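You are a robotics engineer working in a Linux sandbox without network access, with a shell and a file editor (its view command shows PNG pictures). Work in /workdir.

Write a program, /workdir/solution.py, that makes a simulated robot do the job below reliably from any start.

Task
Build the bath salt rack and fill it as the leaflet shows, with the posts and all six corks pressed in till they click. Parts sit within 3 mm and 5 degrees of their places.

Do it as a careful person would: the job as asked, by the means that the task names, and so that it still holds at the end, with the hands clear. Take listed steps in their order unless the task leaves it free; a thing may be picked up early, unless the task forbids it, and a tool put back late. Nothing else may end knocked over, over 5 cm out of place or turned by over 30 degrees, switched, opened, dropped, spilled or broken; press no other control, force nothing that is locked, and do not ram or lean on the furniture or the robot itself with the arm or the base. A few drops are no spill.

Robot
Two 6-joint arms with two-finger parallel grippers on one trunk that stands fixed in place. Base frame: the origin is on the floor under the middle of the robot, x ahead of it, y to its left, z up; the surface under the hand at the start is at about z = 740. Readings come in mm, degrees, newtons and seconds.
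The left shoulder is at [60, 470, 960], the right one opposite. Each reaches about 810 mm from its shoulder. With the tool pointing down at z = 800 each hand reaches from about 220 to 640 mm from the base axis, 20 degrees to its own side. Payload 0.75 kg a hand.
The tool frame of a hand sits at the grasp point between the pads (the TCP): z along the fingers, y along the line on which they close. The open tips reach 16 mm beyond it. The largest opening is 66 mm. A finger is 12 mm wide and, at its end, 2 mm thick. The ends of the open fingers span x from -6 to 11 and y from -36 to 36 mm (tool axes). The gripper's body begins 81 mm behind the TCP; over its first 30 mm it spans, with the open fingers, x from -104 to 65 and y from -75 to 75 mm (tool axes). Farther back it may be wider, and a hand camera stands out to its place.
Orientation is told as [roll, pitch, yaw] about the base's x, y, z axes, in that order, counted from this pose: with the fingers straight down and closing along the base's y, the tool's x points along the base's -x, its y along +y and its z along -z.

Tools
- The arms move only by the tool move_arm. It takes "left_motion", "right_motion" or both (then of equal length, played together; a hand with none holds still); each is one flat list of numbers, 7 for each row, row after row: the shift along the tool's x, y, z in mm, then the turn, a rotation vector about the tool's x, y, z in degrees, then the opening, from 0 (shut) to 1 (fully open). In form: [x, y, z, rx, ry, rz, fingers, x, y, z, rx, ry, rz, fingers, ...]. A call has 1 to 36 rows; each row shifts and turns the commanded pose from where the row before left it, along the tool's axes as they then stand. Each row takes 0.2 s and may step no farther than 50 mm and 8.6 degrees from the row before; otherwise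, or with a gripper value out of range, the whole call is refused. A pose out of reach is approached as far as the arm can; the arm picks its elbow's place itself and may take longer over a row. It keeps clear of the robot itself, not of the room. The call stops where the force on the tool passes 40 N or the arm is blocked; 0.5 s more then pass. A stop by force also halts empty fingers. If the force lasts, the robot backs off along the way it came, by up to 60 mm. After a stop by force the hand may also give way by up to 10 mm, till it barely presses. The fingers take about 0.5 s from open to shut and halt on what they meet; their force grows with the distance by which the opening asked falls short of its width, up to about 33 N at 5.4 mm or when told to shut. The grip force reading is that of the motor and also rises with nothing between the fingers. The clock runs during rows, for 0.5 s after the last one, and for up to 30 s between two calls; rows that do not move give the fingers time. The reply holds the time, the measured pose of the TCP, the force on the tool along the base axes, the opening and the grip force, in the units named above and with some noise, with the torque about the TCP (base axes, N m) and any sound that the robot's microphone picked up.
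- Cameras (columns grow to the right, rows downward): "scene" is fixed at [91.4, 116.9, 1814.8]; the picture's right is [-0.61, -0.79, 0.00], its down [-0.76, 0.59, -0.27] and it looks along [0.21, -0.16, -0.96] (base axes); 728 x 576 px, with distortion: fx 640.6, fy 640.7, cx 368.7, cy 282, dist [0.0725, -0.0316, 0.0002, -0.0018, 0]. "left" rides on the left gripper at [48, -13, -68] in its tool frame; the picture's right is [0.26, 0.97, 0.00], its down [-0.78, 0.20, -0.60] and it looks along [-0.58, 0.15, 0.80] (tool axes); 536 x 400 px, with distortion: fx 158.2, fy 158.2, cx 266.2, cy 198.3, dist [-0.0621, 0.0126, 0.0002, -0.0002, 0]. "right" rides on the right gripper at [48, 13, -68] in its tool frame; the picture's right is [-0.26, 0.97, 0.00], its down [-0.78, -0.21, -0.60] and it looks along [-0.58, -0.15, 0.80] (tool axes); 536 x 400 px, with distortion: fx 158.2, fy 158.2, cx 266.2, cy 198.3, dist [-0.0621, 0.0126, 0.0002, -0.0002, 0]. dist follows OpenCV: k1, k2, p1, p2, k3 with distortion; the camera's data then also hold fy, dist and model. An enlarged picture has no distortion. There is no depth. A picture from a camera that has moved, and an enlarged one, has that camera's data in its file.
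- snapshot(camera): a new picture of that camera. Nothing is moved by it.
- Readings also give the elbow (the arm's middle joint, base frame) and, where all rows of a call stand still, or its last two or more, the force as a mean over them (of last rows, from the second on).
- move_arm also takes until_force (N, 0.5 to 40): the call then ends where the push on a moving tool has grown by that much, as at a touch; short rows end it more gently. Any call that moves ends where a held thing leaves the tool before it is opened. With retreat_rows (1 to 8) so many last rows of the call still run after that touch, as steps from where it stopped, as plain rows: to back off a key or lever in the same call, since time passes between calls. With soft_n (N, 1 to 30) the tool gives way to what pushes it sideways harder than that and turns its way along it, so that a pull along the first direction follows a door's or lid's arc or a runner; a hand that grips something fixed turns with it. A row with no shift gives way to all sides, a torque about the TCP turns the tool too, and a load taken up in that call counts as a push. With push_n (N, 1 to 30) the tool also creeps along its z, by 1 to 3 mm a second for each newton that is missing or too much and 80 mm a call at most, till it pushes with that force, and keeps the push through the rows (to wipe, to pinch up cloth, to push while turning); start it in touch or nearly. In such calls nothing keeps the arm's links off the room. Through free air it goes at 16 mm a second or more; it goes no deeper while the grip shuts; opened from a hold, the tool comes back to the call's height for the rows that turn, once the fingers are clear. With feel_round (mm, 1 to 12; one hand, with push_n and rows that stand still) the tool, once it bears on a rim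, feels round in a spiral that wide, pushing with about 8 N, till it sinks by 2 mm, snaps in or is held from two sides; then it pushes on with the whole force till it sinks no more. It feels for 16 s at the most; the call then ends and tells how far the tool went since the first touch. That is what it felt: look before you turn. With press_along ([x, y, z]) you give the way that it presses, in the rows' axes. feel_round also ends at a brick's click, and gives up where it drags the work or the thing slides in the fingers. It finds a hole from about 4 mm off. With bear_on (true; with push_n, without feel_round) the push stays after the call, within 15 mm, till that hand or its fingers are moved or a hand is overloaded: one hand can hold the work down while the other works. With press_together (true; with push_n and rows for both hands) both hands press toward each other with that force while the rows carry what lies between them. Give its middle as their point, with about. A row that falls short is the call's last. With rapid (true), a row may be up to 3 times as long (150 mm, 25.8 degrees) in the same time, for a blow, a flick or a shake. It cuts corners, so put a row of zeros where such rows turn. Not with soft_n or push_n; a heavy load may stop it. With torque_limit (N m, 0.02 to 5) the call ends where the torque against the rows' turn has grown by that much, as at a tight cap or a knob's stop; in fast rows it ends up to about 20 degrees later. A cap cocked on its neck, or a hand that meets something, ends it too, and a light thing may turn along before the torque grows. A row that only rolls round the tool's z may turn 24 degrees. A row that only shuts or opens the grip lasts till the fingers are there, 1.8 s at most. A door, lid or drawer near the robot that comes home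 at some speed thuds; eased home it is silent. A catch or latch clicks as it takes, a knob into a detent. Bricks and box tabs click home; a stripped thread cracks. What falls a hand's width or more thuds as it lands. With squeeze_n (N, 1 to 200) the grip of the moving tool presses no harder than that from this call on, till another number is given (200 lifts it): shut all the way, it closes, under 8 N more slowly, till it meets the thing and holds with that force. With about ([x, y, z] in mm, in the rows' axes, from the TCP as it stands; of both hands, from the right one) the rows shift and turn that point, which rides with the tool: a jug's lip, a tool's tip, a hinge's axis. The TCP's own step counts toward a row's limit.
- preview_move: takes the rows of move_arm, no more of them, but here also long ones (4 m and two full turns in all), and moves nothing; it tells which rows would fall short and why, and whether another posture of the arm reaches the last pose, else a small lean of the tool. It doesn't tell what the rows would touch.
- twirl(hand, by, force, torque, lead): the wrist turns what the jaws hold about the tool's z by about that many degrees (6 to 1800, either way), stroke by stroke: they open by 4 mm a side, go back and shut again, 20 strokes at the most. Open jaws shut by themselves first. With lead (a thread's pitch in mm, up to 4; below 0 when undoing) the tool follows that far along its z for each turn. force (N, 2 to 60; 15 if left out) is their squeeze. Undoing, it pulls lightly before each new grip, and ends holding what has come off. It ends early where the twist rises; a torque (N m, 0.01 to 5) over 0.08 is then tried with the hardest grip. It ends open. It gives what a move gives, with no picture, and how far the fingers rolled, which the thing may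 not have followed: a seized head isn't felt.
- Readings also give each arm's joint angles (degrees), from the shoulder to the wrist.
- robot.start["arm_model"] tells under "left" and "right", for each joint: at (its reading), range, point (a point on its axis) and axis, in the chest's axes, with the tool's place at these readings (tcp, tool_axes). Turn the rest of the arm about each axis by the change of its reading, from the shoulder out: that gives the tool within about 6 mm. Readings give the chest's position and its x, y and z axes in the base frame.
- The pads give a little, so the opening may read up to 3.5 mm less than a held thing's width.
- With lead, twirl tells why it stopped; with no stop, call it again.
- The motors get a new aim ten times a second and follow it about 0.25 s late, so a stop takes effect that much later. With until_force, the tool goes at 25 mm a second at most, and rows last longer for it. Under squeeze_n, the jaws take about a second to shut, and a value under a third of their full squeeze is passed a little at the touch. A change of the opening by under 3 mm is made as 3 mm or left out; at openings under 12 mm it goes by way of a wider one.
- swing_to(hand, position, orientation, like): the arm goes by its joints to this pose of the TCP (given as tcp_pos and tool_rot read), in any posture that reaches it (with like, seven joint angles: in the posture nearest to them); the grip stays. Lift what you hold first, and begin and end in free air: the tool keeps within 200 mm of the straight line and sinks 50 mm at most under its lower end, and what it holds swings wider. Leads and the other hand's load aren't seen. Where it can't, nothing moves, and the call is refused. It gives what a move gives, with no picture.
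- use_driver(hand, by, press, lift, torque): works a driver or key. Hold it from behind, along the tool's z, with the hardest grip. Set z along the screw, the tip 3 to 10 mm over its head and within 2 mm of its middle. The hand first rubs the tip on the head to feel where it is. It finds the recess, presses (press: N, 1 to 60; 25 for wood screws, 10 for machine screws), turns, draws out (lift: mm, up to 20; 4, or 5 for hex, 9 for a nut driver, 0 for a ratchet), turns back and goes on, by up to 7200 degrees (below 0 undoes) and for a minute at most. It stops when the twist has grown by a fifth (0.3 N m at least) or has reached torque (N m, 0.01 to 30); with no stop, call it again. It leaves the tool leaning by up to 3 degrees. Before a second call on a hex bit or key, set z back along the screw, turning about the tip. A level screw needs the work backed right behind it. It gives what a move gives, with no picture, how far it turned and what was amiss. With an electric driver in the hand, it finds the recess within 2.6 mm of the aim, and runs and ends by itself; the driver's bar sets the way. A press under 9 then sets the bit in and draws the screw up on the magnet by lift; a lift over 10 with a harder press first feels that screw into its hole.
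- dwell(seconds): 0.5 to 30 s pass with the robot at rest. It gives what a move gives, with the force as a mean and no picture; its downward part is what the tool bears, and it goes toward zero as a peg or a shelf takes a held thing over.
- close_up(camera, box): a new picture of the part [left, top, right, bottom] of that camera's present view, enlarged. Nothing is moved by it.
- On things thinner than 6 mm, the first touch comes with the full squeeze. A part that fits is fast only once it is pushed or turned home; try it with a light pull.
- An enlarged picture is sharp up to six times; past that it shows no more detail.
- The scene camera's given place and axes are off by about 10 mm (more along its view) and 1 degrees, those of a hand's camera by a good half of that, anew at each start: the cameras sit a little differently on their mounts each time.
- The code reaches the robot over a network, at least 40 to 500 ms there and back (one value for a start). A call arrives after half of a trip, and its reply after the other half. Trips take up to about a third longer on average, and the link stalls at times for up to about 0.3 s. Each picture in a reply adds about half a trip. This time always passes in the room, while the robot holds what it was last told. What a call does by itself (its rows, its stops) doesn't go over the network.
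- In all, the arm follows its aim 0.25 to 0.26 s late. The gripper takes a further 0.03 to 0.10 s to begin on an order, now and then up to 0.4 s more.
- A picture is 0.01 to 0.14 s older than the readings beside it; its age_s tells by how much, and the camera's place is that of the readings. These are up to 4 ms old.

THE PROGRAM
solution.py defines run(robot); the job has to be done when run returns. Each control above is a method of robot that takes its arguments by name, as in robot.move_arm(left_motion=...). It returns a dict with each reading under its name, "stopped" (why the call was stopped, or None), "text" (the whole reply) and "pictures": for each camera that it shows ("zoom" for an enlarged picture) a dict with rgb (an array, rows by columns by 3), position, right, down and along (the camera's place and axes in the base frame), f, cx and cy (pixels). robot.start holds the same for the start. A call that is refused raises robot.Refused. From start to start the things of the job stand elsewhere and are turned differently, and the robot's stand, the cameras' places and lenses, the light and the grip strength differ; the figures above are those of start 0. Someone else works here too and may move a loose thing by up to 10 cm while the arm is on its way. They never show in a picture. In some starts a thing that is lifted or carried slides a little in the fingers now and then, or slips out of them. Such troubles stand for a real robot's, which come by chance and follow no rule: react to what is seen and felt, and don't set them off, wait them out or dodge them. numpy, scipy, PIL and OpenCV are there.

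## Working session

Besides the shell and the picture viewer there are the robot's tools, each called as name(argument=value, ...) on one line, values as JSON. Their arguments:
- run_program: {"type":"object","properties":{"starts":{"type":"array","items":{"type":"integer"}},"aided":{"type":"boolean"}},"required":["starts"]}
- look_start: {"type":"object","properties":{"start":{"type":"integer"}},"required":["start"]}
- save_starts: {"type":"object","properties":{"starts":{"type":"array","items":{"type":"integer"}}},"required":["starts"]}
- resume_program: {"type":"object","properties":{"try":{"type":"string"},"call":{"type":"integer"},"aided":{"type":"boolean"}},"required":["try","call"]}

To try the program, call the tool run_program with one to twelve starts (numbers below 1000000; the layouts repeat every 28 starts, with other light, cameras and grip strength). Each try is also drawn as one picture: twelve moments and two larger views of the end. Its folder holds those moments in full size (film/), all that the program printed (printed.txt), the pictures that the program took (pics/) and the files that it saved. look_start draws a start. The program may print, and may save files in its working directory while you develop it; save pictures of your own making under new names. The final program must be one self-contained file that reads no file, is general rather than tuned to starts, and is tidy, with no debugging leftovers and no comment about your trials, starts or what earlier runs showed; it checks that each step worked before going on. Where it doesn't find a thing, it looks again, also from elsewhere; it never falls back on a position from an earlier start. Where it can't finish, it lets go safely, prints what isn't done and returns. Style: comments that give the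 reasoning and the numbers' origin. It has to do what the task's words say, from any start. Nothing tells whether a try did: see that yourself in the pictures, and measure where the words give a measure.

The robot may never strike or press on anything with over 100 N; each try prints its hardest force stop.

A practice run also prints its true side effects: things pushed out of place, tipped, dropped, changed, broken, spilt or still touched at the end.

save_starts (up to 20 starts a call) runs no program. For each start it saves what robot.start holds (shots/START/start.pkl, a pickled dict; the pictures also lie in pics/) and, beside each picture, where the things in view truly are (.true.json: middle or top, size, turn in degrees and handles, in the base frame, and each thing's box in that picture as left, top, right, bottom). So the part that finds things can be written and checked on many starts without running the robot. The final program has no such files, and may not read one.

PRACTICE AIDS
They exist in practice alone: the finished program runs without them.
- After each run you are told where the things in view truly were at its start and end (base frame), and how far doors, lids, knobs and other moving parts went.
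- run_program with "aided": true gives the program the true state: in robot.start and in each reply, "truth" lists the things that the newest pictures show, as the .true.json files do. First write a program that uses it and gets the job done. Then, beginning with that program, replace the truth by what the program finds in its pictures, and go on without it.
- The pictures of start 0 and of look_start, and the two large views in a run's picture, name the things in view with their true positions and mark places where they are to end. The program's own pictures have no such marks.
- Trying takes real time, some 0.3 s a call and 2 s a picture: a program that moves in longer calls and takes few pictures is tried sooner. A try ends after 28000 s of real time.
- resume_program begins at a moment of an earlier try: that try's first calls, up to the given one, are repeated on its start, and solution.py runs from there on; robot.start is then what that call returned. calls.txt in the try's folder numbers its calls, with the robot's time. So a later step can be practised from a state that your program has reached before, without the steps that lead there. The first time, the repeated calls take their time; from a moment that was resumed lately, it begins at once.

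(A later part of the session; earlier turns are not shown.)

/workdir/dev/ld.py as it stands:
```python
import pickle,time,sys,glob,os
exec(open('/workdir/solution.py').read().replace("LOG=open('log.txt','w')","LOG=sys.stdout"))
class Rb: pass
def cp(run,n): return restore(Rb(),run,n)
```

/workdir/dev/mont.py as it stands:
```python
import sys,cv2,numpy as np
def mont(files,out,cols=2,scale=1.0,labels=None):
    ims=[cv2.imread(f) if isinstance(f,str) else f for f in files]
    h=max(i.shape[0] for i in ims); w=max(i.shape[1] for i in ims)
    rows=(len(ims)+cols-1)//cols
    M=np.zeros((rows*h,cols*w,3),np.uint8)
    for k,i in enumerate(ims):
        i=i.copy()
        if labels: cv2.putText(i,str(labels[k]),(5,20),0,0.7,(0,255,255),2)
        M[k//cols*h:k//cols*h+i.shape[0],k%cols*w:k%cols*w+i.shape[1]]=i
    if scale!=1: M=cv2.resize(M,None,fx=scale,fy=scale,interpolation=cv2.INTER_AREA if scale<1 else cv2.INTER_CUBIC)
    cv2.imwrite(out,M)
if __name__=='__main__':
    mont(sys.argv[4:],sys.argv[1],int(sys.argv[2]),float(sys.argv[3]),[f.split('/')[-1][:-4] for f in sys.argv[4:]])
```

```bash
cd /workdir && cat src/30_vision.py
```

```text
# ----------------------------------------------------------------------------------------------
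# Seeing.  A thing is found by laying its edges on those of a picture.
# ----------------------------------------------------------------------------------------------
class Picture:
    def __init__(self, data):
        self.rgb = np.asarray(data['rgb'], np.float32)
        self.size = np.array(self.rgb.shape[1::-1])
        self.focal = np.array([data['f'], data.get('fy', data['f'])])
        self.centre = np.array([data['cx'], data['cy']])
        self.dist = np.asarray(data.get('dist', np.zeros(5)), float)
        self.whole = self.dist.any()                            # an enlarged picture has no distortion
        axes = np.linalg.svd(np.c_[data['right'], data['down'], data['along']])
        self.T = pose(data['position'], axes[0] @ axes[2])      # corrected by whoever knows better
        self.blind = np.zeros(self.rgb.shape[:2], np.float32)   # 1 where the fingers are
        self.blind_from = self.blind                            # the distance at which they begin there
        self.smooth = cv2.GaussianBlur(self.rgb, (0, 0), 0.9)
        # The tint, red over green and green over blue, is much the same in light and in shadow.
        # The 12 keeps the grain of dark places out of it.
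        self.tint = -np.diff(np.log(self.smooth + 12), axis=2)
        layers = np.dstack([self.smooth, self.tint[..., 0]])
        self.slopes = [cv2.Sobel(layers, -1, dx, 1 - dx, ksize=3) / 8 for dx in (1, 0)]
        self.light = cv2.GaussianBlur(self.rgb.mean(axis=2), (0, 0), 3.0) + 12

    @property
    def eye(self):
        return self.T[:3, 3]

    def project(self, points):
        """Pixels of points; far outside the picture for those that lie behind or beside the lens."""
        p = (np.asarray(points, float) - self.eye) @ self.T[:3, :3]
        x, y = np.moveaxis(p[..., :2] / np.maximum(p[..., 2:], 1e-3), -1, 0)
        k1, k2, p1, p2, k3 = self.dist
        r2 = np.minimum(x * x + y * y, 1.5 * np.sum((self.size / 2 / self.focal) ** 2))
        radial = 1 + r2 * (k1 + r2 * (k2 + r2 * k3))
        bent = np.stack([x * radial + 2 * p1 * x * y + p2 * (r2 + 2 * x * x),
                         y * radial + 2 * p2 * x * y + p1 * (r2 + 2 * y * y)], axis=-1)
        return np.where(p[..., 2:] > 5, np.clip(bent * self.focal + self.centre, -9e3, 9e3), -9e3)

    def rays(self, pixels):
        K = np.array([[self.focal[0], 0, self.centre[0]], [0, self.focal[1], self.centre[1]], [0, 0, 1]])
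        flat = cv2.undistortPoints(np.asarray(pixels, float).reshape(-1, 1, 2), K, self.dist)[:, 0]
        return np.c_[flat, np.ones(len(flat))] @ self.T[:3, :3].T

    @staticmethod
    def sample(layer, pixels, outside=0.0):
        grid = np.asarray(pixels, np.float32)
        flat = grid if grid.ndim == 3 else grid.reshape(-1, 1, 2)
        out = cv2.remap(layer, flat, None, cv2.INTER_LINEAR, borderValue=(outside,) * 4)
        return out.reshape(grid.shape[:-1] + layer.shape[2:])

    def shows(self, pixels, margin=3, distance=np.inf):
        """Whether what lies at that distance in these pixels is in the picture, and not behind a finger."""
        inside = np.all((pixels > margin) & (pixels < self.size - 1 - margin), axis=-1)
        return inside & ((self.sample(self.blind, pixels) < 0.5) | (distance < self.sample(self.blind_from, pixels)))


def first_hit(things, eye, rays, grow=0.0):
    first = np.full(len(rays), np.inf)
    for thing in things:
        first = np.minimum(first, thing.shape.hit(apply(inverse(thing.T), eye), rays @ thing.T[:3, :3], grow))
    return first


class Edges:
    """The edge points of some things that a picture should show, and what it shows around them."""

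    def __init__(self, picture, things, others):
        self.picture, parts, eye = picture, [], picture.eye
        for thing in things:
            place, tangent, out, outline = thing.shape.edges(apply(inverse(thing.T), eye))
            R = thing.T[:3, :3].T
            parts.append((apply(thing.T, place), tangent @ R, out @ R, outline,
                          (place[:, 2] < 0.1) & (thing.kind in ON_TABLE)))
        place, tangent, out, outline, low = [np.concatenate(column) for column in zip(*parts)]
        pixels, distance = picture.project(place), np.linalg.norm(place - eye, axis=1)
        keep = picture.shows(pixels, distance=distance) if len(place) else np.zeros(0, bool)
        rays = place[keep] - eye
        keep[keep] = (first_hit(things, eye, rays, -0.3) > 0.995) & (first_hit(others, eye, rays, 0.5) > 0.98)
        self.place, self.pixels, self.distance, self.count = place[keep], pixels[keep], distance[keep], int(keep.sum())
        along = picture.project(self.place + 0.1 * tangent[keep]) - self.pixels
        # Points that crowd together in the picture tell no more than one in every three pixels.
        self.weight = np.minimum(1, np.linalg.norm(along, axis=1) * 10 * SPACING / 3)
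        # An edge that lies on the table is lost in its own shadow: good to search by, but not to measure.
        self.weight *= np.where(low[keep], 0.15, 1.0)
        self.normal = unit(along) @ np.array([[0.0, 1], [-1, 0]])
        outward = picture.project(self.place + 0.1 * out[keep]) - self.pixels
        self.normal *= np.where(np.sum(outward * self.normal, axis=1) < 0, -1, 1)[:, None]
        beyond = self.place + 1.5 * unit(out[keep]) - eye
        self.on_table = outline[keep] & np.isinf(first_hit(list(things) + list(others), eye, beyond))

    def jacobian(self, pivot):
        """Pixels across each edge per mm of shift and per degree of turn about the pivot."""
        shift = np.stack([np.sum((self.picture.project(self.place + 0.1 * axis) - self.pixels) * self.normal, axis=1)
                          for axis in np.eye(3)], axis=1) * 10
        return np.c_[shift, np.radians(np.cross(self.place - pivot, shift))]

    def profiles(self, offsets):
        """At these offsets across each edge: the slope along it, and how much of an edge it is (0..1)."""
        picture = self.picture
        grid = self.pixels[:, None] + offsets[None, :, None] * self.normal[:, None]
        gx, gy = [picture.sample(layer, grid) for layer in picture.slopes]
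        nx, ny = self.normal[:, 0, None, None], self.normal[:, 1, None, None]
        across, along = gx * nx + gy * ny, gy * nx - gx * ny
        slope = np.linalg.norm(across[..., :3], axis=-1)
        clean = np.maximum(slope - 1.5 * np.linalg.norm(along[..., :3], axis=-1), 0)
        contrast = clean / picture.sample(picture.light, grid, 255.0)
        reddening = np.maximum(across[..., 3] - 1.5 * np.abs(along[..., 3]), 0)
        # Half marks go to a slope of 4 % of the brightness a pixel, about four times the grain.
        strength = contrast ** 2 / (contrast ** 2 + 0.04 ** 2)
        to_red = reddening ** 2 / (reddening ** 2 + 0.06 ** 2)
        strength = np.where(self.on_table[:, None], 0.5 * strength + 0.5 * to_red, strength)
        seen = picture.shows(grid, 1, self.distance[:, None])
        return slope * seen, strength * seen

    def nearest(self, reach):
        """Offset and strength of the best edge within reach of each point."""
        offsets = np.arange(-reach - 0.5, reach + 0.6, 0.5)
        slope, strength = self.profiles(offsets)
        before, here, after = slope[:, :-2], slope[:, 1:-1], slope[:, 2:]
        strength = np.where((here > before) & (here >= after), strength[:, 1:-1], 0)
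        best = np.argmax(strength * np.exp(-(offsets[1:-1] / reach) ** 2), axis=1)
        a, b, c, strength = [v[np.arange(self.count), best] for v in (before, here, after, strength)]
        return offsets[best + 1] + 0.25 * np.clip((c - a) / np.maximum(2 * b - a - c, 1e-6), -1, 1), strength


class Fit:
    """Moves things as one rigid body until their edges lie on those of the pictures.

    spread: the doubt about their pose, as a 6 x 6 matrix whose columns are one-sigma steps about the pivot.
    The things get their new poses; move is the rigid motion that they made, match the share of
    their edges that was found, and doubt what is left of the spread, as a covariance.
    """
    random = np.random.default_rng(0)

    def __init__(self, pictures, things, others, pivot, spread, search=True):
        self.pictures, self.things, self.others = pictures, things, others
        self.pivot, self.spread = np.asarray(pivot, float), spread
        self.began = [thing.T for thing in things]
        self.state = np.zeros(spread.shape[1])
        self.move, self.match, self.count = np.eye(4), 0.0, 0
        self.doubt = spread @ spread.T
        scatter = np.eye(len(self.state))
        for _ in range(4 * search):
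            scatter = self._search(scatter)
            if scatter is None:
                break
        for reach in (3.0, 2.5, 2.0, 1.5, 1.5):
            self._polish(reach)

    def _set(self, state):
        self.state = state
        self.move = nudged(pose(self.pivot), self.spread @ state) @ pose(-self.pivot)
        for thing, T in zip(self.things, self.began):
            thing.T = self.move @ T

    def _edges(self):
        views = [e for e in (Edges(p, self.things, self.others) for p in self.pictures) if e.count]
        if sum(e.count for e in views) < 10:
            return [], None, None
        pivot = apply(self.move, self.pivot)
        return (views, np.concatenate([e.jacobian(pivot) for e in views]) @ self.spread,
                np.concatenate([e.weight for e in views]))

    def _search(self, scatter):
        """Tries many poses at once on the edge profiles and narrows down round the best of them."""
        views, J, weight = self._edges()
        if not views:
            return None
        sway = np.sqrt(np.mean(np.sum((J @ scatter) ** 2, axis=1)))
        if sway < 1.0:
            return None
        reach = int(min(80, 3 * sway + 4))
        profile = np.concatenate([e.profiles(np.arange(-reach, reach + 1.0))[1] for e in views])
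        some = self.random.choice(len(J), min(len(J), 300), replace=False, p=weight / weight.sum())
        J, profile, mean = J[some], profile[some].astype(np.float32), np.zeros(len(self.state))
        for _ in range(2):
            # The profiles are widened to the gaps between the samples, so that none falls through.
            width = max(1.0, 0.25 * np.sqrt(np.mean(np.sum((J @ scatter) ** 2, axis=1))))
            wide = cv2.dilate(profile, np.ones((1, 2 * int(width / 2) + 1), np.uint8))
            wide = np.pad(cv2.GaussianBlur(wide, (2 * int(2 * width) + 1, 1), 0.7 * width), ((0, 0), (1, 1)))
            samples = mean + self.random.standard_normal((3000, len(mean))) @ scatter.T
            column = np.clip(np.rint(samples @ J.T).astype(int) + reach + 1, 0, 2 * reach + 2)
            score = wide[np.arange(len(J)), column].mean(axis=1)
            score -= 0.004 * np.sum((self.state + samples) ** 2, axis=1)
            best = samples[np.argsort(-score)[:30]]
            mean = best[:6].mean(axis=0)
            scatter = np.linalg.cholesky((best - mean).T @ (best - mean) / len(best) + 0.03 * scatter @ scatter.T)
        self._set(self.state + mean)
        return scatter

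    def _polish(self, reach):
        views, J, weight = self._edges()
        if not views:
            self.match = self.count = 0
            return
        offset, strength = [np.concatenate(v) for v in zip(*[e.nearest(reach) for e in views])]
        step = np.zeros(len(self.state))
        for _ in range(4):
            miss = offset - J @ step
            # Neighbours share their errors, so each point counts as if it were off by a whole pixel.
            w = weight * strength / (1 + (miss / (0.4 * reach)) ** 2) ** 2
            H = J.T @ (J * w[:, None]) + np.eye(len(step))
            step = np.linalg.solve(H, J.T @ (w * offset) - self.state)
        self._set(self.state + step)
        self.count = float(weight.sum())
        self.match = float(np.sum(weight * (strength > 0.25) * (np.abs(miss) < 1.0)) / self.count)
        self.doubt = self.spread @ np.linalg.inv(H) @ self.spread.T
```

```bash
cd /workdir && cat src/60_world.py; cat src/45_gripper.py
```

```text
# ----------------------------------------------------------------------------------------------
# What is known of the table.
# ----------------------------------------------------------------------------------------------
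class World:
    """The things, and one Kalman filter for the arms' errors and the places of the three big things.

    The big things lie flat on the table, so every sight of one also tells the camera's tilt and height.
    """
    # The task gives a hand's error as some millimetres and 2 to 6 degrees.  Fits from many postures put
    # the degrees in the wrist's zeros and the millimetres in the shoulder's place, and leave about 1 mm.
    ARM_DOUBT = np.array([0.5, 0.4, 0.4, 2.2, 2.2, 2.2] + [7, 7, 3, 0.2, 0.2, 0] + [1.0, 1.0, 1.0, 0.25, 0.25, 0.2])

    def __init__(self, robot):
        self.hands = [Hand(robot, 'left'), Hand(robot, 'right')]
        self.left, self.right = self.hands
        self.things = []
        self.edge = None                        # the table's front edge, as a pose on the cork board
        self.bare = np.zeros(GRID.shape[:2], bool)      # where the table behind the boards was seen bare
        self.elbow_room = None                  # for each cell, how far off a stranger may then stand
        self.covariance = np.diag(np.r_[self.ARM_DOUBT, self.ARM_DOUBT, np.zeros(9)] ** 2)
        self.last_look = {hand: hand.reading for hand in self.hands}

    def all(self, kind):
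        return [thing for thing in self.things if thing.kind == kind]

    def the(self, kind):
        return next(iter(self.all(kind)), None)

    def family(self, base):
        return [thing for thing in self.things if thing is base or thing.on is base]

    def besides(self, things):
        return [thing for thing in self.things if thing not in things]

    def _slots(self, owner):
        if owner in self.hands:
            return 18 * self.hands.index(owner) + np.arange(18)
        return 36 + 3 * ON_TABLE.index(owner.kind) + np.arange(3)

    def put(self, base, T):
        move = T @ inverse(base.T)
        for thing in self.family(base):
            thing.T = move @ thing.T

    def unsettle(self, base, mm, degrees):
        """Notes that a big thing may have been shifted and turned by about so much."""
        slots = self._slots(base)
        self.covariance[slots, slots] += np.array([mm, mm, degrees]) ** 2

    def _forget_posture(self, hand):
        """The last six errors hold only near the posture in which they were seen."""
        travel = difference(hand.reading, self.last_look[hand])
        self.last_look[hand] = hand.reading
        keep, slots = np.exp(-0.02 - norm(travel[:3]) / 300 - norm(travel[3:]) / 60), self._slots(hand)[12:]
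        self.covariance[slots] *= keep
        self.covariance[:, slots] *= keep
        self.covariance[slots, slots] += (1 - keep ** 2) * self.ARM_DOUBT[12:] ** 2
        return (keep - 1) * hand.errors[12:]

    def _sight(self, hand, base):
        """How a big thing shifts and turns in the hand's view, about the tool, with each of the errors."""
        A = np.zeros((6, len(self.covariance)))
        A[:, self._slots(hand)] = -hand.sensitivity()
        A[:, self._slots(base)] = np.c_[np.eye(6)[:, :2], np.r_[np.radians(np.cross(Z, (hand.T - base.T)[:3, 3])), Z]]
        return A

    def spotted(self, hand, base, T):
        """Puts a big thing where a search by colour saw it, which is good to 7 mm and 3 degrees in the hand's view."""
        self.put(base, T)
        slots = self._slots(base)
        self.covariance[slots], self.covariance[:, slots] = 0, 0
        self.unsettle(base, 60, 12)
        ray = base.T[:3, 3] - hand.T[:3, 3]
        across = np.cross(unit(ray), [X, Y])
        H = np.r_[np.c_[across, np.radians(np.cross(ray, across))], [np.r_[0 * Z, Z]]] @ self._sight(hand, base)
        HP = H @ self.covariance
        self.covariance -= HP.T @ np.linalg.solve(HP @ H.T + np.diag([7.0, 7.0, 3.0]) ** 2, HP)

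    def locate(self, hand, pictures, base, least=0.5):
        """Fits a big thing, with all that sits on it, and shares the surprise between it and the arm."""
        self._correct(hand, pictures, np.r_[np.zeros(12), self._forget_posture(hand)])
        seen_from, pivot, A = hand.T, hand.T[:3, 3], self._sight(hand, base)
        family, before, best, covariance = self.family(base), base.T, None, self.covariance
        # If it isn't where it was left, it was pushed: the arm's errors don't jump.
        for mm, degrees in ((0, 0), (2.5, 1), (7, 3)):
            wider = covariance.copy()
            wider[self._slots(base), self._slots(base)] += np.array([mm, mm, degrees]) ** 2
            fit = Fit(pictures, family, self.besides(family), pivot, np.linalg.cholesky(A @ wider @ A.T))
            self.put(base, before)
            if fit.count > 30 and fit.match > (best.match + 0.04 if best else least):
                best, self.covariance = fit, wider
            if best and best.match > 0.72:
                break
        if best and base.kind == 'foot' and (pictures[0].whole or norm(best.spread[:2]) > 5):
            best = self._against_neighbours(best, base)
        trace('  locate', hand.side, base.name, round((best or fit).match, 2), int(fit.count), best and best.spread @ best.state, best and np.linalg.norm(best.spread, axis=1))
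        if best is None:
            show(pictures[-1], family, self.besides(family), 'lost')
            return False
        S = A @ self.covariance @ A.T
        gain = self.covariance @ A.T @ np.linalg.inv(S)
        change = gain @ best.spread @ best.state
        self.covariance += gain @ (best.doubt - S) @ gain.T
        for big in self.things:
            if big.kind in ON_TABLE:
                dx, dy, dyaw = change[self._slots(big)]
                self.put(big, flat_pose(big.T[0, 3] + dx, big.T[1, 3] + dy, heading(big.T[:, 0]) + dyaw))
        for each in self.hands:
            self._correct(each, pictures if each is hand else [], change[self._slots(each)])
        # The filter is linear; what it leaves over is taken up here, so that the camera sees the thing as fitted.
        exact = base.T @ inverse(best.move @ before) @ seen_from
        self._correct(hand, pictures, np.r_[np.zeros(12), difference(exact, hand.T)])
        show(pictures[-1], family, self.besides(family), base.kind)
        return True

    def _against_neighbours(self, fit, foot):
        """The rack's holes repeat, so a fit may be one off.  Returns the right one, or None if that is too far."""
        before = foot.T
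        for way in (PITCH, -PITCH):
            start = shifted(fit.move, way * before[:3, 1])
            self.put(foot, start @ before)
            rival = Fit(fit.pictures, fit.things, fit.others, fit.pivot, fit.spread)
            self.put(foot, before)
            trace('    rival', fit.match, rival.match, rival.count)
            # With the rack's ends out of view, a wrong fit can have the larger share of fewer edges.
            explains_more = rival.match * rival.count > fit.match * fit.count
            if rival.count > 30 and rival.match > fit.match + (0.03 if explains_more else 0.15):
                rival.move = rival.move @ start
                rival.state = np.linalg.solve(fit.spread, difference(rival.move @ pose(fit.pivot), pose(fit.pivot)))
                return rival if norm(rival.state) < 5 else None
        return fit

    def look(self, hand, base, points, wide=False):
        """Takes an enlarged picture of some points and measures a big thing by it, or else by a whole one."""
        pictures = [hand.picture(points)]
        if wide or not self.locate(hand, pictures, base):
            pictures.insert(0, hand.picture())
            if not self.locate(hand, pictures, base):
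                raise Lost(base)
        return pictures

    def in_view(self, hand, T, base):
        """How many of a big thing's edge points the camera would see past the load, with the tool at T."""
        lens = hand.lens
        lens.T = T @ hand.mount
        mask_fingers(lens, T, hand.width)
        return Edges(lens, self.family(base), [Thing(hand.held.kind, T @ hand.grip)]).weight.sum()

    @staticmethod
    def _correct(hand, pictures, change):
        before = hand.T
        hand.errors += change
        hand.update()
        for picture in pictures:
            picture.T = hand.T @ inverse(before) @ picture.T

    def refine(self, pictures, thing, spread, pivot=None, axes=None, starts=(), least=0.45):
        """Fits one small thing; spread is along the axes, by default its own.  A poor fit leaves it where it was.

        starts: steps along those axes from which it is tried as well.  A long thing looks much the
        same when it is slid along itself, so a fit that lies far off counts only if it is clearly better.
        """
        before, best = thing.T, (-1.0, None, None)
        axes = np.kron(np.eye(2), thing.T[:3, :3] if axes is None else axes)
        pivot = thing.middle if pivot is None else pivot
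        for i, step in enumerate([np.zeros(6)] * 3 + list(starts)):
            thing.T = nudged(pose(pivot), axes @ step) @ pose(-pivot) @ before
            fit = Fit(pictures, [thing], self.besides([thing]), pivot, axes * spread, search=i > 0)
            far = min(1, norm(step / spread + fit.state) ** 2 / 9)
            best = max(best, (fit.match * (fit.count > 12) - 0.07 * far, thing.T, fit), key=lambda one: one[0])
            if i and best[0] > 0.78:
                break
        thing.T = best[1]
        trace('  refine', thing.name, round(best[2].match, 2), int(best[2].count), axes.T @ difference(thing.T @ inverse(before) @ pose(pivot), pose(pivot)), np.sqrt(np.diag(best[2].doubt)))
        show(pictures[-1], [thing], self.besides([thing]), thing.kind)
        thing.T = best[1] if best[0] > least else before
        return best[0] > least

    # ---- room to move

    def on_table(self, points):
        """How far points lie within the table's front edge."""
        return apply(inverse(self.the('cork board').T @ self.edge), points)[..., 0]

    def room_behind(self, points):
        """How far points are from the strangers behind the boards, which are kept clear of as a whole.

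        The leaflet starts 2 cm behind the boards and leans back by 30 degrees; beside it, past the
        cork board, stand things up to 16 cm high, a hand's width back.
        """
        board = self.the('cork board')
        if board is None or board.T[2, 3] < 0:
            return points[:, 2] - TABLE_Z - 165
        x = points[:, 0] - board.T[0, 3] - 100
        y, z = points[:, 1] - board.T[1, 3], points[:, 2] - TABLE_Z
        room = np.minimum(np.maximum(0.87 * (15 - x) + 0.5 * z, 75 - y), np.maximum(60 - x, z - 165))
        if self.elbow_room is None:
            return room
        cells = np.clip(np.rint((points - GRID[0, 0])[:, :2] / CELL).astype(int), 0, np.array(self.bare.shape) - 1)
        return np.maximum(room, self.elbow_room[cells[:, 0], cells[:, 1]])

    def note_bare(self, bare):
        self.bare, self.elbow_room = self.bare | bare, None
        free = self.bare | (self.room_behind(GRID.reshape(-1, 3) + TABLE_Z * Z) > 0).reshape(bare.shape)
        room = CELL * cv2.distanceTransform(free.astype(np.uint8), cv2.DIST_L2, 5) - 8
        self.elbow_room = np.where(free, room, -np.inf)

    def clearance(self, hand, T, width, skip=(), load=False):
        """The least gap between the gripper at T (with its load, if asked) and anything else, up to 40 mm."""
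        parts = [finger_points(FINGER_CLOUD, width, side) for side in (1, -1)]
        if load and hand.held:
            parts.append(apply(hand.grip, hand.held.shape.fixed[::4, 0]))
        points = apply(T, np.concatenate(parts + [hand.body]))
        gaps = np.min([points[:, 2] - TABLE_Z, self.room_behind(points), trunk_gap(points)], axis=0)
        for thing in self.things:
            if thing is not hand.held and thing not in skip:
                near = np.sum((points - thing.middle) ** 2, axis=1) < (thing.shape.radius + 45) ** 2
                if near.any():
                    gaps[near] = np.minimum(gaps[near], thing.shape.distance(apply(inverse(thing.T), points[near])))
        gaps[-len(hand.body):] -= 6                 # the body is known less well than the fingers
        return min(40.0, float(gaps.min()))

    def travel(self, hand, T):
        """Goes to T by the lowest way that keeps 25 mm clear, or as clear as its ends are."""
        start, width = hand.T, max(hand.width, hand.opening)
        ends = [self.clearance(hand, end, width, load=True) for end in (start, T)]
        best = None
        for up, down in sorted(((a, b) for a in (0, 40, 80, 130, 190) for b in (0, 40, 80, 130, 190)), key=sum):
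            high = [hand.drawn_in(shifted(end, rise * Z)) if rise else end for end, rise in ((start, up), (T, down))]
            legs = [hand.line(start, high[0], 120) if up else [], hand.swing(*high),
                    hand.line(high[1], T, 120) if down else []]
            path, short = sum(legs, []), 0.0
            if min(q[4] for q in path) < min(10, hand.q[4] - 2) or np.abs(np.diff([hand.q] + path, axis=0)).max() > 30:
                continue
            for q in path:
                at = hand.pose_at(q)
                # The faster the arm, the more it cuts corners; near the ends it is slow.
                need = min([25.0] + [gap - 1 + 0.25 * norm((at - end)[:2, 3]) for gap, end in zip(ends, (start, T))])
                short = max(short, need - self.clearance(hand, at, width, load=True))
                if best and short >= best[0]:
                    break
            if best is None or short < best[0]:
                best = short, path, up, down
            if short <= 0:
                break
        if best is None or best[0] > 12:
            raise Trouble(f'the {hand.side} arm has no free way')
        trace(' travel', hand.side, T[:3, 3], best[0], best[2:], len(best[1]), hand.angles(T),
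              hand.held and max(angle_between((hand.pose_at(q) @ hand.grip)[:3, 2], Z) for q in best[1]))
        hand.run(best[1])


# The gripper in its tool frame.  The fingers were triangulated in the hand cameras' pictures; y counts
# from a finger's pad.  The other parts are boxes (x, y, z ranges) round what the scene camera shows.
FULL_OPENING = 66.0
TIP_Z, TIP_X = 16.3, (-2.2, 7.6)
PAD_X = sum(TIP_X) / 2
FINGER_PARTS = [
    [(x, y, TIP_Z) for x in TIP_X for y in (0, 2.1)] + [(x, y, -40) for x in (-23, 19) for y in (5, 26.5)],
    [(x, y, z) for x, z in ((19, -40), (26, -47), (26, -57), (17, -81), (-23, -40), (-27, -54), (-22, -81))
     for y in (6, 27)]]
FINGER_EDGES = [((TIP_X[1], 0, TIP_Z), (TIP_X[0], 0, TIP_Z)), ((TIP_X[0], 0, TIP_Z), (-23.5, 6, -42.7)),
                ((TIP_X[1], 2.1, TIP_Z), (18.2, 24.6, -35.7))]
BODY_PARTS = [((-38, 30), (-75, 75), (-112, -81)),       # the fingers' slide
              ((-32, 32), (-32, 32), (-230, -112)),      # motor and wrist
              ((-106, -32), (-28, 28), (-160, -81))]     # the bracket opposite the camera
CAMERA_BOX = ((42, 68), (-12, 12), (-90, -62))           # y from the camera's own place


def finger_points(points, width, side):
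    points = np.array(points, float)
    points[..., 1] = side * (points[..., 1] + width / 2)
    return points


def finger_outline(width):
    """The fingers' edges that stand out against the background, as a thing that can be fitted."""
    shape = Shape()
    for side in (1, -1):
        for a, b in finger_points(FINGER_EDGES, width, side):
            shape.line(a, b, X - Z, X - Z)
    return Thing('fingers', np.eye(4), shape=shape)


def finger_hit(eye, rays, width, grow):
    """For each ray in the tool frame, the distance at which it first meets a finger, or infinity."""
    first = np.full(len(rays), np.inf)
    for side in (1, -1):
        for part in FINGER_PARTS:
            planes = ConvexHull(finger_points(part, width, side)).equations
            closing = rays @ planes[:, :3].T
            t = (grow - planes[:, 3] - planes[:, :3] @ eye) / np.where(closing == 0, 1e-9, closing)
            enter, leave = np.where(closing < 0, t, 0).max(axis=1), np.where(closing >= 0, t, np.inf).min(axis=1)
            first = np.where(enter < leave, np.minimum(first, enter), first)
    return first


def mask_fingers(picture, tool, width):
    """Marks in a picture what the fingers hide.

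    What lies beyond the TCP is left out with a margin of 1.5 mm.  What is nearer gets none, since the
    margin would cover the upper end of a held post, which alone tells how far up it sits.
    """
    step = 4
    columns, rows = [np.arange(step / 2 - 0.5, n, step) for n in picture.size]
    rays = unit(picture.rays(np.stack(np.meshgrid(columns, rows), axis=-1))) @ tool[:3, :3]
    eye = apply(inverse(tool), picture.eye)
    picture.blind, picture.blind_from = [
        cv2.resize(layer.reshape(len(rows), -1).astype(np.float32), tuple(picture.size))
        for layer in (finger_hit(eye, rays, width, 1.5) < np.inf, finger_hit(eye, rays, width, 0).clip(0, norm(eye)))]


def finger_cloud():
    """Points on the outside of a finger, closer together toward its tip."""
    points = []
    for z in (TIP_Z, 13, 9, 5, 0, -6, -13, -21, -30, -40):
        s = (TIP_Z - z) / (TIP_Z + 40)
        low, high = (TIP_X[0] - 21 * s, 5 * s), (TIP_X[1] + 11.5 * s, 2.1 + 24.4 * s)
        points += [(x, y, z) for x in np.linspace(low[0], high[0], 3) for y in (low[1], high[1])]
    return np.r_[points, lattice(((-27, 26), (6, 27), (-81, -50)), 18)]


FINGER_CLOUD = finger_cloud()
```

```bash
cd /workdir && grep -v "guess" runs/044_start198/log.txt | awk -F'[][]' '$2>=98' | cut -c1-200 | head -90; ls runs/044_start198/*.png | tr '\n' ' ' | cut -c1-1500; ls runs/044_start198/pics | grep png | tail -24 | tr '\n' ' '; cat dev/t41.py
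```

```text
[99]     rival 0.97 0.72 856.7
[99]     rival 0.97 0.75 769.76
[99]   locate right foot 0.97 838 [ 0.1  0.1  0.1  0.  -0.1 -0. ] [1.4 1.3 1.2 0.3 0.3 0.3]
[99]   refine post 0.69 207 [-0.2 -0.   0.9 -0.3 -1.1 -0. ] [0.3 0.1 0.2 0.2 0.3 0.5]
[99]   at [ 2.4 -3.8 31.8] [-1.5  0.7 57.3] grip [ 0.  -0.3 44.7]
[100]     settle [-1.9  1.3 -0.8] [ 0.1  0.4 -0.1] [ 0.2 -0.2  0.2 -0.2  0.   0.5]
[101]   locate right foot 0.99 418 [-0.4  0.1 -0.4  0.  -0.   0. ] [0.4 0.4 0.4 0.1 0.2 0.1]
[101]   refine post 0.8 105 [ 0.1  0.2 -0.1  0.   0.6  0. ] [0.3 0.1 0.2 0.2 0.4 0.5]
[101]   at [ 1.8 -0.7 20.6] [ 0.2 -0.2 57.3] grip [-0.1 -0.2 44.8]
[102]     settle [-0.9  1.9  2.6] [0.2 0.1 0.2] [ 0.3 -0.3  0.1 -0.   0.   0.3]
[103]     settle [-1.4  1.2  1.3] [0.  0.3 0.1] [ 0.3 -0.3 -0.1  0.3  0.2  0. ]
[104]     settle [-0.5  0.9  0.3] [ 0.1  0.  -0. ] [ 0.3 -0.3 -0.1  0.3  0.2  0.1]
[105]   enter post 14 0 0 peck 2.5 0.0 -0.04
[106]   enter post 14 0 0 rock -1.99 0.27 -0.74
[107]     settle [ 1.1  1.7 -0.3] [ 0.  -0.1  0.2] [ 0.3 -0.2 -0.3  0.3  0.2 -0. ]
[108]     settle [-0.9  1.7  0.3] [0.2 0.1 0.1] [ 0.3 -0.2 -0.3  0.4  0.1 -0.1]
[109]     settle [1.3 0.1 0.4] [ 0.1 -0.  -0. ] [ 0.3 -0.2 -0.3  0.4  0.1 -0.1]
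[110]   enter post 14 0 1 peck 1.05 0.78 0.17
[111]   enter post 14 0 1 rock -2.05 1.85 -1.03
[112]     settle [ 1.4  1.3 -0.4] [ 0.2  0.  -0.2] [ 0.2 -0.1 -0.5  0.4  0.  -0.1]
[113]     settle [-1.8 -0.5 -0.8] [-0.2  0.1  0.1] [ 0.3 -0.1 -0.4  0.4  0.1 -0. ]
[114]     settle [-1.6 -0.4  0.8] [-0.2  0.1  0.4] [ 0.4 -0.2 -0.3  0.5  0.1 -0.2]
[115]     settle [1.  1.1 1.1] [ 0.4 -0.2 -0.1] [ 0.3 -0.2 -0.3  0.4  0.  -0.1]
[116]     settle [ 0.1 -2.3 -0.7] [-0.3  0.1 -0.2] [ 0.3 -0.3 -0.3  0.4  0.2 -0.1]
[117]     settle [-0.6 -0.3 -0.8] gave up
[118]   enter post 14 0 2 peck 1.43 -0.19 -1.39
[119]   enter post 14 0 2 rock -3.6 -4.39 -3.98
[120]   enter post 14 0 2 right -6.93 1.15 -6.33
[122]   locate right foot 1.0 382 [-1.8 -2.1  0.3 -0.1 -0.   0.4] [1.3 1.  0.3 0.1 0.2 0.4]
[122]   refine post 0.16 103 [ 0.3  0.2  1.9 -0.6  3.8  0. ] [0.5 0.4 0.3 0.7 0.7 0.5]
[122]   refine post 0.38 85 [  0.8   0.1  -3.    0.6 -33.   -0.1] [0.6 0.3 0.8 0.7 0.6 0.5]
[123] TROUBLE the post is not seen in the fingers
[123] CHECKPOINT trouble
[124]  travel right [284.4   7.  833.1] 0.0 (0, 40) 9 [ 69.7  33.4  87.4 -15.5  44.1  50.5] 1.9
[127]     rival 1.0 0.69 592.95
[127]     rival 1.0 0.79 363.74
[127]   locate right foot 1.0 468 [-0.6  0.2 -0.1  0.1 -0.  -0. ] [3.  2.2 0.9 0.2 0.2 1. ]
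[127]   refine post 0.1 209 [-0.   0.   0.   0.2  0.3  0. ] [0.7 0.3 0.5 0.5 0.8 0.5]
[127]   refine post 0.31 175 [  0.2  -0.1   7.9   0.4 -23.6  -0.1] [0.5 0.2 0.3 0.3 0.5 0.5]
[127] TROUBLE the post is not seen in the fingers
[127] CHECKPOINT trouble
[128]  travel right [283.9   7.3 833.1] 0.0 (0, 40) 16 [ 59.4  34.8  84.9  22.6  48.3 -62.9] 7.1
[131]     rival 0.98 0.55 302.14
[131]     rival 0.98 0.37 126.0
[131]   locate right foot 0.98 245 [-0.8 -0.5  0.1  0.1 -0.   0. ] [1.2 1.2 1.  0.3 0.3 0.3]
[131]   refine post 0.2 183 [  2.3   0.3 -13.4   0.8  -4.5   0. ] [0.2 0.7 0.6 0.6 0.4 0.5]
[131]   refine post 0.31 176 [  0.1  -0.2   7.7   0.2 -23.9  -0.1] [0.2 0.5 0.3 0.4 0.3 0.5]
[131] TROUBLE the post is not seen in the fingers
[131] CHECKPOINT trouble
[132]  travel right [283.5   7.1 833.1] 0.0 (0, 0) 4 [ 58.   39.3  76.6  24.4  60.4 -87.7] 0.37
[135]     rival 1.0 0.57 377.64
[135]     rival 1.0 0.51 161.87
[135]   locate right foot 1.0 283 [-0.2 -0.4  0.1  0.1  0.   0. ] [0.8 0.8 0.8 0.2 0.2 0.2]
[135]   refine post 0.16 193 [ -1.1   0.1 -20.    0.2   0.7   0. ] [0.5 0.6 0.6 0.4 0.4 0.5]
[135]   refine post 0.25 188 [ -0.6  -0.6  -7.9   0.8 -22.   -0.1] [0.3 0.5 0.8 1.2 1.  0.5]
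[135] TROUBLE the post is not seen in the fingers
[135] CHECKPOINT trouble
[136]  travel right [283.6   6.8 833.1] 0.0 (0, 40) 10 [ 62.2  31.8  90.6  14.4  39.  -31.3] 2.45
[139]     rival 1.0 0.57 328.13
[139]     rival 1.0 0.46 143.0
[139]   locate right foot 1.0 259 [-0.2  0.1 -0.1  0.2  0.  -0. ] [1.  1.  0.9 0.2 0.2 0.2]
[139]   refine post 0.32 203 [ 0.9  0.2  5.4 -0.4 -0.  -0. ] [0.2 0.4 0.2 0.7 0.4 0.5]
[139]   refine post 0.33 206 [ 0.4  0.   6.9 -0.   6.3  0. ] [0.2 0.4 0.1 0.7 0.4 0.5]
[139] TROUBLE the post is not seen in the fingers
[139] CHECKPOINT trouble
[140]  travel right [283.4   7.  833.1] 0.0 (0, 40) 12 [  57.9   45.    65.8   22.4   73.4 -108.9] 4.34
[143]     rival 0.96 0.63 486.79
[143]     rival 0.96 0.7 266.77
[143]   locate right foot 0.96 377 [-0.2 -0.4  0.   0.   0.   0.2] [1.1 1.1 1.  0.3 0.3 0.2]
[143]   refine post 0.09 207 [ 0.2  0.1  0.  -0.3  0.8  0. ] [0.8 0.5 0.4 0.9 1.6 0.5]
[143]   refine post 0.24 188 [ -0.8  -0.7  -7.8   0.9 -22.   -0.1] [0.5 0.3 0.7 0.9 1.2 0.5]
[143] TROUBLE the post is not seen in the fingers
[143] CHECKPOINT trouble
[144]  travel right [283.2   6.5 833.1] 0.0 (0, 40) 29 [ 72.   47.3  61.3 -16.2  78.3 116.3] 25.98
[148]     rival 0.84 0.58 514.74
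[148]     rival 0.84 0.66 298.71
[148]   locate right foot 0.84 428 [ 0.9  0.2 -0.1 -0.1 -0.1 -0.1] [1.1 1.1 1.1 0.3 0.3 0.2]
[148]   refine post 0.15 206 [-0.6  0.1  2.6  0.2  3.7  0. ] [0.3 0.5 0.2 0.6 0.5 0.5]
[148]   refine post 0.25 184 [ -0.4  -0.6  -7.7   1.1 -22.9  -0.1] [0.3 0.4 0.7 1.1 0.8 0.5]
[148] TROUBLE the post is not seen in the fingers
[148] CHECKPOINT trouble
[149]  travel right [283.6   6.7 833.1] 0.0 (0, 40) 15 [66.5 31.4 91.2 -3.9 37.2 15.4] 7.5
[152]     rival 0.99 0.63 441.53
[152]     rival 0.99 0.64 226.85
[152]   locate right foot 0.99 343 [-0.2  0.2 -0.1  0.1 -0.  -0.1] [1.1 1.1 1.  0.3 0.3 0.2]
[152]   refine post 0.26 198 [ 0.9  0.5  3.8 -0.5 -0.6 -0. ] [0.4 0.3 0.2 0.6 0.6 0.5]
[152]   refine post 0.39 177 [  1.7   1.1   7.3  -1.8 -12.5   0. ] [0.3 0.2 0.2 0.3 0.4 0.5]
[152] TROUBLE the post is not seen in the fingers
[152] CHECKPOINT trouble
[152]  travel right [ 297.2 -500.3  834.3] 0.0 (40, 40) 29 [ -23.7   -1.1  144.    32.2   41.8 -117.2] 9.1
runs/044_start198/film.png 
114_zoom.png 118_zoom.png 123_zoom.png 124_right.png 126_zoom.png 151_zoom.png 155_zoom.png 156_right.png 160_zoom.png 161_right.png 164_zoom.png 165_right.png 169_zoom.png 170_right.png 173_zoom.png 174_right.png 179_zoom.png 180_right.png 184_zoom.png 185_right.png 188_zoom.png 189_right.png 191_zoom.png 192_right.png exec(open('/workdir/dev/ld.py').read())
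R=sum([pickle.load(open(f'/tmp/{sys.argv[1]}{i}.pkl','rb')) for i in (0,1)],[])
for kind in ('post','rail','tube','cork'):
    rows=[r for r in R if r['kind']==kind];print(kind,len(rows))
    for mode in ('old','new'):
        ok=[r for r in rows if r[mode][0] is not None]
        m=np.array([r[mode][1][-1] for r in ok])
        # repeatability of the tip between the wide look and the next one
        rep=np.array([(b[mode][0]-a[mode][0])[:3,3] for a,b in zip(ok,ok[1:]) if a['wide'] and not b['wide'] and not b['touched'] and a['f'][:14]==b['f'][:14]] or [[0,0,0]])
        print('  ',mode,'failed',len(rows)-len(ok),'match 5/50%%: %.2f %.2f'%tuple(np.percentile(m,[5,50])),'second search',sum(len(r[mode][1])>1 for r in rows),'repeat 90%% %s max %s'%(np.percentile(np.abs(rep),90,axis=0),np.abs(rep).max(axis=0)))
    both=[r for r in rows if r['old'][0] is not None and r['new'][0] is not None]
    d=np.array([(r['new'][0]-r['old'][0])[:3,3] for r in both]);print('   new-old median',np.median(d,axis=0),'90%',np.percentile(np.abs(d),90,axis=0))
    for r,e in list(zip(both,d)):
        if norm(e)>3: print('     ',r['f'][:23],int(r['touched']),e,[('%.1f'%apply(inverse(G),PAD)[2]) for G in (r['before'],r['old'][0],r['new'][0])],r['old'][1][-1],r['new'][1][-1])
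```

```bash
cd /workdir && grep -n "def calibrate" -A48 src/50_hand.py; grep -n "def picture" -A32 src/50_hand.py; cat dev/ld.py; grep -n "def show" -A22 dev/debug.py
```

```text
262:    def calibrate_camera(self):
263-        """The camera may sit 2 cm off its given place, most along its view.  The open fingers tell where it is."""
264-        tips = np.concatenate([finger_points([(0, 0, 24), (16, 14, -20), (-18, 0, -25)], self.width, side)
265-                               for side in (1, -1)])
266-        pictures = [self.picture(), self.picture(apply(self.T, tips))]
267-        for picture in pictures:
268-            picture.T, picture.blind = self.given_mount, 0 * picture.blind
269-        spread = np.kron(np.eye(2), self.given_mount[:3, :3]) * [5, 5, 10, 0.35, 0.35, 0.35]
270-        # The fingers' inner edges offer a false fit with a match near 0.8, so the best of many searches is taken.
271-        fit = max((Fit(pictures, [finger_outline(self.width)], [], self.given_mount[:3, 3], spread) for _ in range(16)),
272-                  key=lambda fit: fit.match)
273-        trace('mount', self.side, fit.match, fit.spread @ fit.state)
274-        if fit.match > self.mount_match:
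275-            self.mount, self.mount_match = inverse(fit.move) @ self.given_mount, fit.match
276-        return self.mount_match > 0.83
277-
278-
244:    def picture(self, around=None):
245-        """A new picture; enlarged, if points are given, so that it just holds them."""
246-        if around is None:
247-            data = self.robot.snapshot(camera=self.side)['pictures'][self.side]
248-        else:
249-            self.lens.T, size = self.T @ self.mount, self.lens.size
250-            pixels = np.clip(self.lens.project(around), 0, size)
251-            low, high = pixels.min(axis=0), pixels.max(axis=0)
252-            half = size / 2 * np.clip(np.max((high - low + 12) / size), 1 / 5, 0.6)
253-            middle = np.clip((low + high) / 2, half, size - half)
254-            box = [int(v) for v in np.r_[middle - half, middle + half]]
255-            data = self.robot.close_up(camera=self.side, box=box)['pictures']['zoom']
256-        picture = Picture(data)
257-        self.update(picture.T @ inverse(self.given_mount))
258-        picture.T = self.T @ self.mount
259-        mask_fingers(picture, self.T, self.width)
260-        return picture
261-
262-    def calibrate_camera(self):
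263-        """The camera may sit 2 cm off its given place, most along its view.  The open fingers tell where it is."""
264-        tips = np.concatenate([finger_points([(0, 0, 24), (16, 14, -20), (-18, 0, -25)], self.width, side)
265-                               for side in (1, -1)])
266-        pictures = [self.picture(), self.picture(apply(self.T, tips))]
267-        for picture in pictures:
268-            picture.T, picture.blind = self.given_mount, 0 * picture.blind
269-        spread = np.kron(np.eye(2), self.given_mount[:3, :3]) * [5, 5, 10, 0.35, 0.35, 0.35]
270-        # The fingers' inner edges offer a false fit with a match near 0.8, so the best of many searches is taken.
271-        fit = max((Fit(pictures, [finger_outline(self.width)], [], self.given_mount[:3, 3], spread) for _ in range(16)),
272-                  key=lambda fit: fit.match)
273-        trace('mount', self.side, fit.match, fit.spread @ fit.state)
274-        if fit.match > self.mount_match:
275-            self.mount, self.mount_match = inverse(fit.move) @ self.given_mount, fit.match
276-        return self.mount_match > 0.83
import pickle,time,sys,glob,os
exec(open('/workdir/solution.py').read().replace("LOG=open('log.txt','w')","LOG=sys.stdout"))
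class Rb: pass
def cp(run,n): return restore(Rb(),run,n)
5:def show(pic,things,others,tag):
6-    s=1.5;im=cv2.resize(pic.rgb[...,::-1].astype(np.uint8),None,fx=s,fy=s,interpolation=cv2.INTER_CUBIC)
7-    e=Edges(pic,things,others) if things else None
8-    if e and e.count:
9-        o,st=e.nearest(1.5)
10-        for p,a,b in zip(e.pixels,o,st):
11-            cv2.circle(im,tuple(int(v) for v in ((p+.5)*s-.5)*4),4,(0,255,0) if b>.25 and abs(a)<1 else (255,80,0),-1,cv2.LINE_AA,2)
12-    os.makedirs('v',exist_ok=True);NSHOW[0]+=1
13-    cv2.imwrite(f'v/{CALLS[0]:04d}_{NSHOW[0]%100:02d}_{tag.replace(" ","")}.jpg',im,[cv2.IMWRITE_JPEG_QUALITY,85])
14-class Spy:
15-    def __init__(s,r): s.r=r;s.start=r.start;s.Refused=r.Refused;s.truth=r.start.get('truth')
16-    def __getattr__(s,n):
17-        def f(**k):
18-            CALLS[0]+=1;x=getattr(s.r,n)(**k)
19-            if 'truth' in x: s.truth=x['truth']
20-            t=[l for l in x['text'].splitlines() if not l.startswith(('left_','right_','chest','time','stops so','taken')) and 'times; it has' not in l and 'joints allow a turn' not in l]
21-            if t: trace('      ROBOT:',' | '.join(t))
22-            return x
23-        return f
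24-import sys,types
25-def _reg():
26-    m=sys.modules.setdefault(Hand.__module__,types.ModuleType(Hand.__module__))
27-    for k,v in list(globals().items()):
```

```bash
cd /workdir && ls runs/044_start198 runs/044_start198/v | tr '\n' ' ' | cut -c1-2500; grep -v "guess" runs/044_start198/log.txt | awk -F'[][]' '$2>=84 && $2<=98' | cut -c1-200; python3 dev/mont.py /tmp/m.png 3 0.55 $(ls runs/044_start198/v/*post.jpg | sed -n 1,9p)
```

```text
runs/044_start198: calls.txt cp film film.png log.txt pics printed.txt rec solution.py v  runs/044_start198/v: 0015_01_tubeboard.jpg 0017_02_tubeboard.jpg 0019_03_tubeboard.jpg 0022_04_corkboard.jpg 0024_05_corkboard.jpg 0026_06_foot.jpg 0028_07_foot.jpg 0031_08_foot.jpg 0034_09_foot.jpg 0036_10_corkboard.jpg 0038_11_corkboard.jpg 0040_12_corkboard.jpg 0042_13_corkboard.jpg 0042_14_behind.jpg 0044_15_corkboard.jpg 0046_16_corkboard.jpg 0048_17_corkboard.jpg 0050_18_corkboard.jpg 0050_19_examined.jpg 0050_20_corks.jpg 0050_21_corks.jpg 0052_22_corkboard.jpg 0054_23_corkboard.jpg 0054_24_cork.jpg 0058_25_corkboard.jpg 0058_26_cork.jpg 0063_27_corkboard.jpg 0063_28_cork.jpg 0066_29_lost.jpg 0067_30_corkboard.jpg 0067_31_cork.jpg 0074_32_foot.jpg 0079_33_foot.jpg 0088_34_foot.jpg 0090_35_corkboard.jpg 0090_36_post.jpg 0094_37_corkboard.jpg 0094_38_post.jpg 0099_39_foot.jpg 0099_40_post.jpg 0101_41_foot.jpg 0101_42_post.jpg 0122_43_foot.jpg 0122_44_post.jpg 0122_45_post.jpg 0127_46_foot.jpg 0127_47_post.jpg 0127_48_post.jpg 0131_49_foot.jpg 0131_50_post.jpg 0131_51_post.jpg 0135_52_foot.jpg 0135_53_post.jpg 0135_54_post.jpg 0139_55_foot.jpg 0139_56_post.jpg 0139_57_post.jpg 0143_58_foot.jpg 0143_59_post.jpg 0143_60_post.jpg 0148_61_foot.jpg 0148_62_post.jpg 0148_63_post.jpg 0152_64_foot.jpg 0152_65_post.jpg 0152_66_post.jpg 0155_67_corkboard.jpg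 0155_68_post.jpg 0155_69_post.jpg 0158_70_corkboard.jpg 0158_71_post.jpg 0158_72_post.jpg 
[84]   miss [-2.8  0.7  0.  -0.   0.  -0. ]
[88]     rival 0.99 0.72 473.98
[88]     rival 0.99 0.71 466.56
[88]   locate right foot 0.99 477 [ 0.5 -0.9 -0.  -0.   0.1 -0.4] [3.1 3.1 0.8 0.2 0.2 2. ]
[88] FOOT [ 283.9 -110.9] -1.03 [ 283.9 -110.9] 721.08 721.08 [354.6 220.8  91.6 175.   66.5 130.5] [354.6 220.8  91.6 175.   66.5 130.5] 0
[88] CHECKPOINT left post
[88] plan post right 0.26 20.0 20.0 -90.78 [  9.1   6.2 143.7 -30.6  37.5 126.3]
[88]  travel right [ 297.2 -499.6  849.4] 0.0 (0, 40) 18 [  9.1  -3.  141.7 -24.7  47.2 118.1] None
[90]   locate right cork board 0.79 691 [ 0.1 -0.6  0.6  0.1  0.1 -0. ] [2.1 2.  1.1 0.3 0.3 0.7]
[90]   refine post 0.84 116 [-0.1 -0.1 -0.1 -0.2 -0.   0. ] [0.1 0.2 0.3 0.3 0.2 1. ]
[91]     settle [-1.3 -1.9  0.1] [-0.4  0.1  0.2] [ 0.2 -0.2  0.4 -0.4 -0.   0.5]
[92]     settle [-1.8 -1.3  0.2] [-0.3 -0.  -0.1] [ 0.2 -0.3  0.5 -0.7  0.   0.7]
[93]     settle [ 0.2 -0.2  0.6] [-0.  -0.1 -0.1] [ 0.2 -0.4  0.6 -0.7  0.   0.8]
[94]   locate right cork board 0.75 402 [ 0.1  0.1  0.   0.2 -0.1  0. ] [0.6 0.6 0.6 0.2 0.1 0.1]
[94]   refine post 0.83 115 [ 0.   0.1  0.1  0.1 -0.  -0. ] [0.1 0.2 0.2 0.3 0.2 1. ]
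[94]   off by [-0.3 -0.6 -0.6]
[95]   width 14.3
[96]  travel right [285.9   9.1 833.8] 0.0 (40, 0) 20 [ 72.4  42.1  71.1 -19.6  66.4  96.2] 0.21
```

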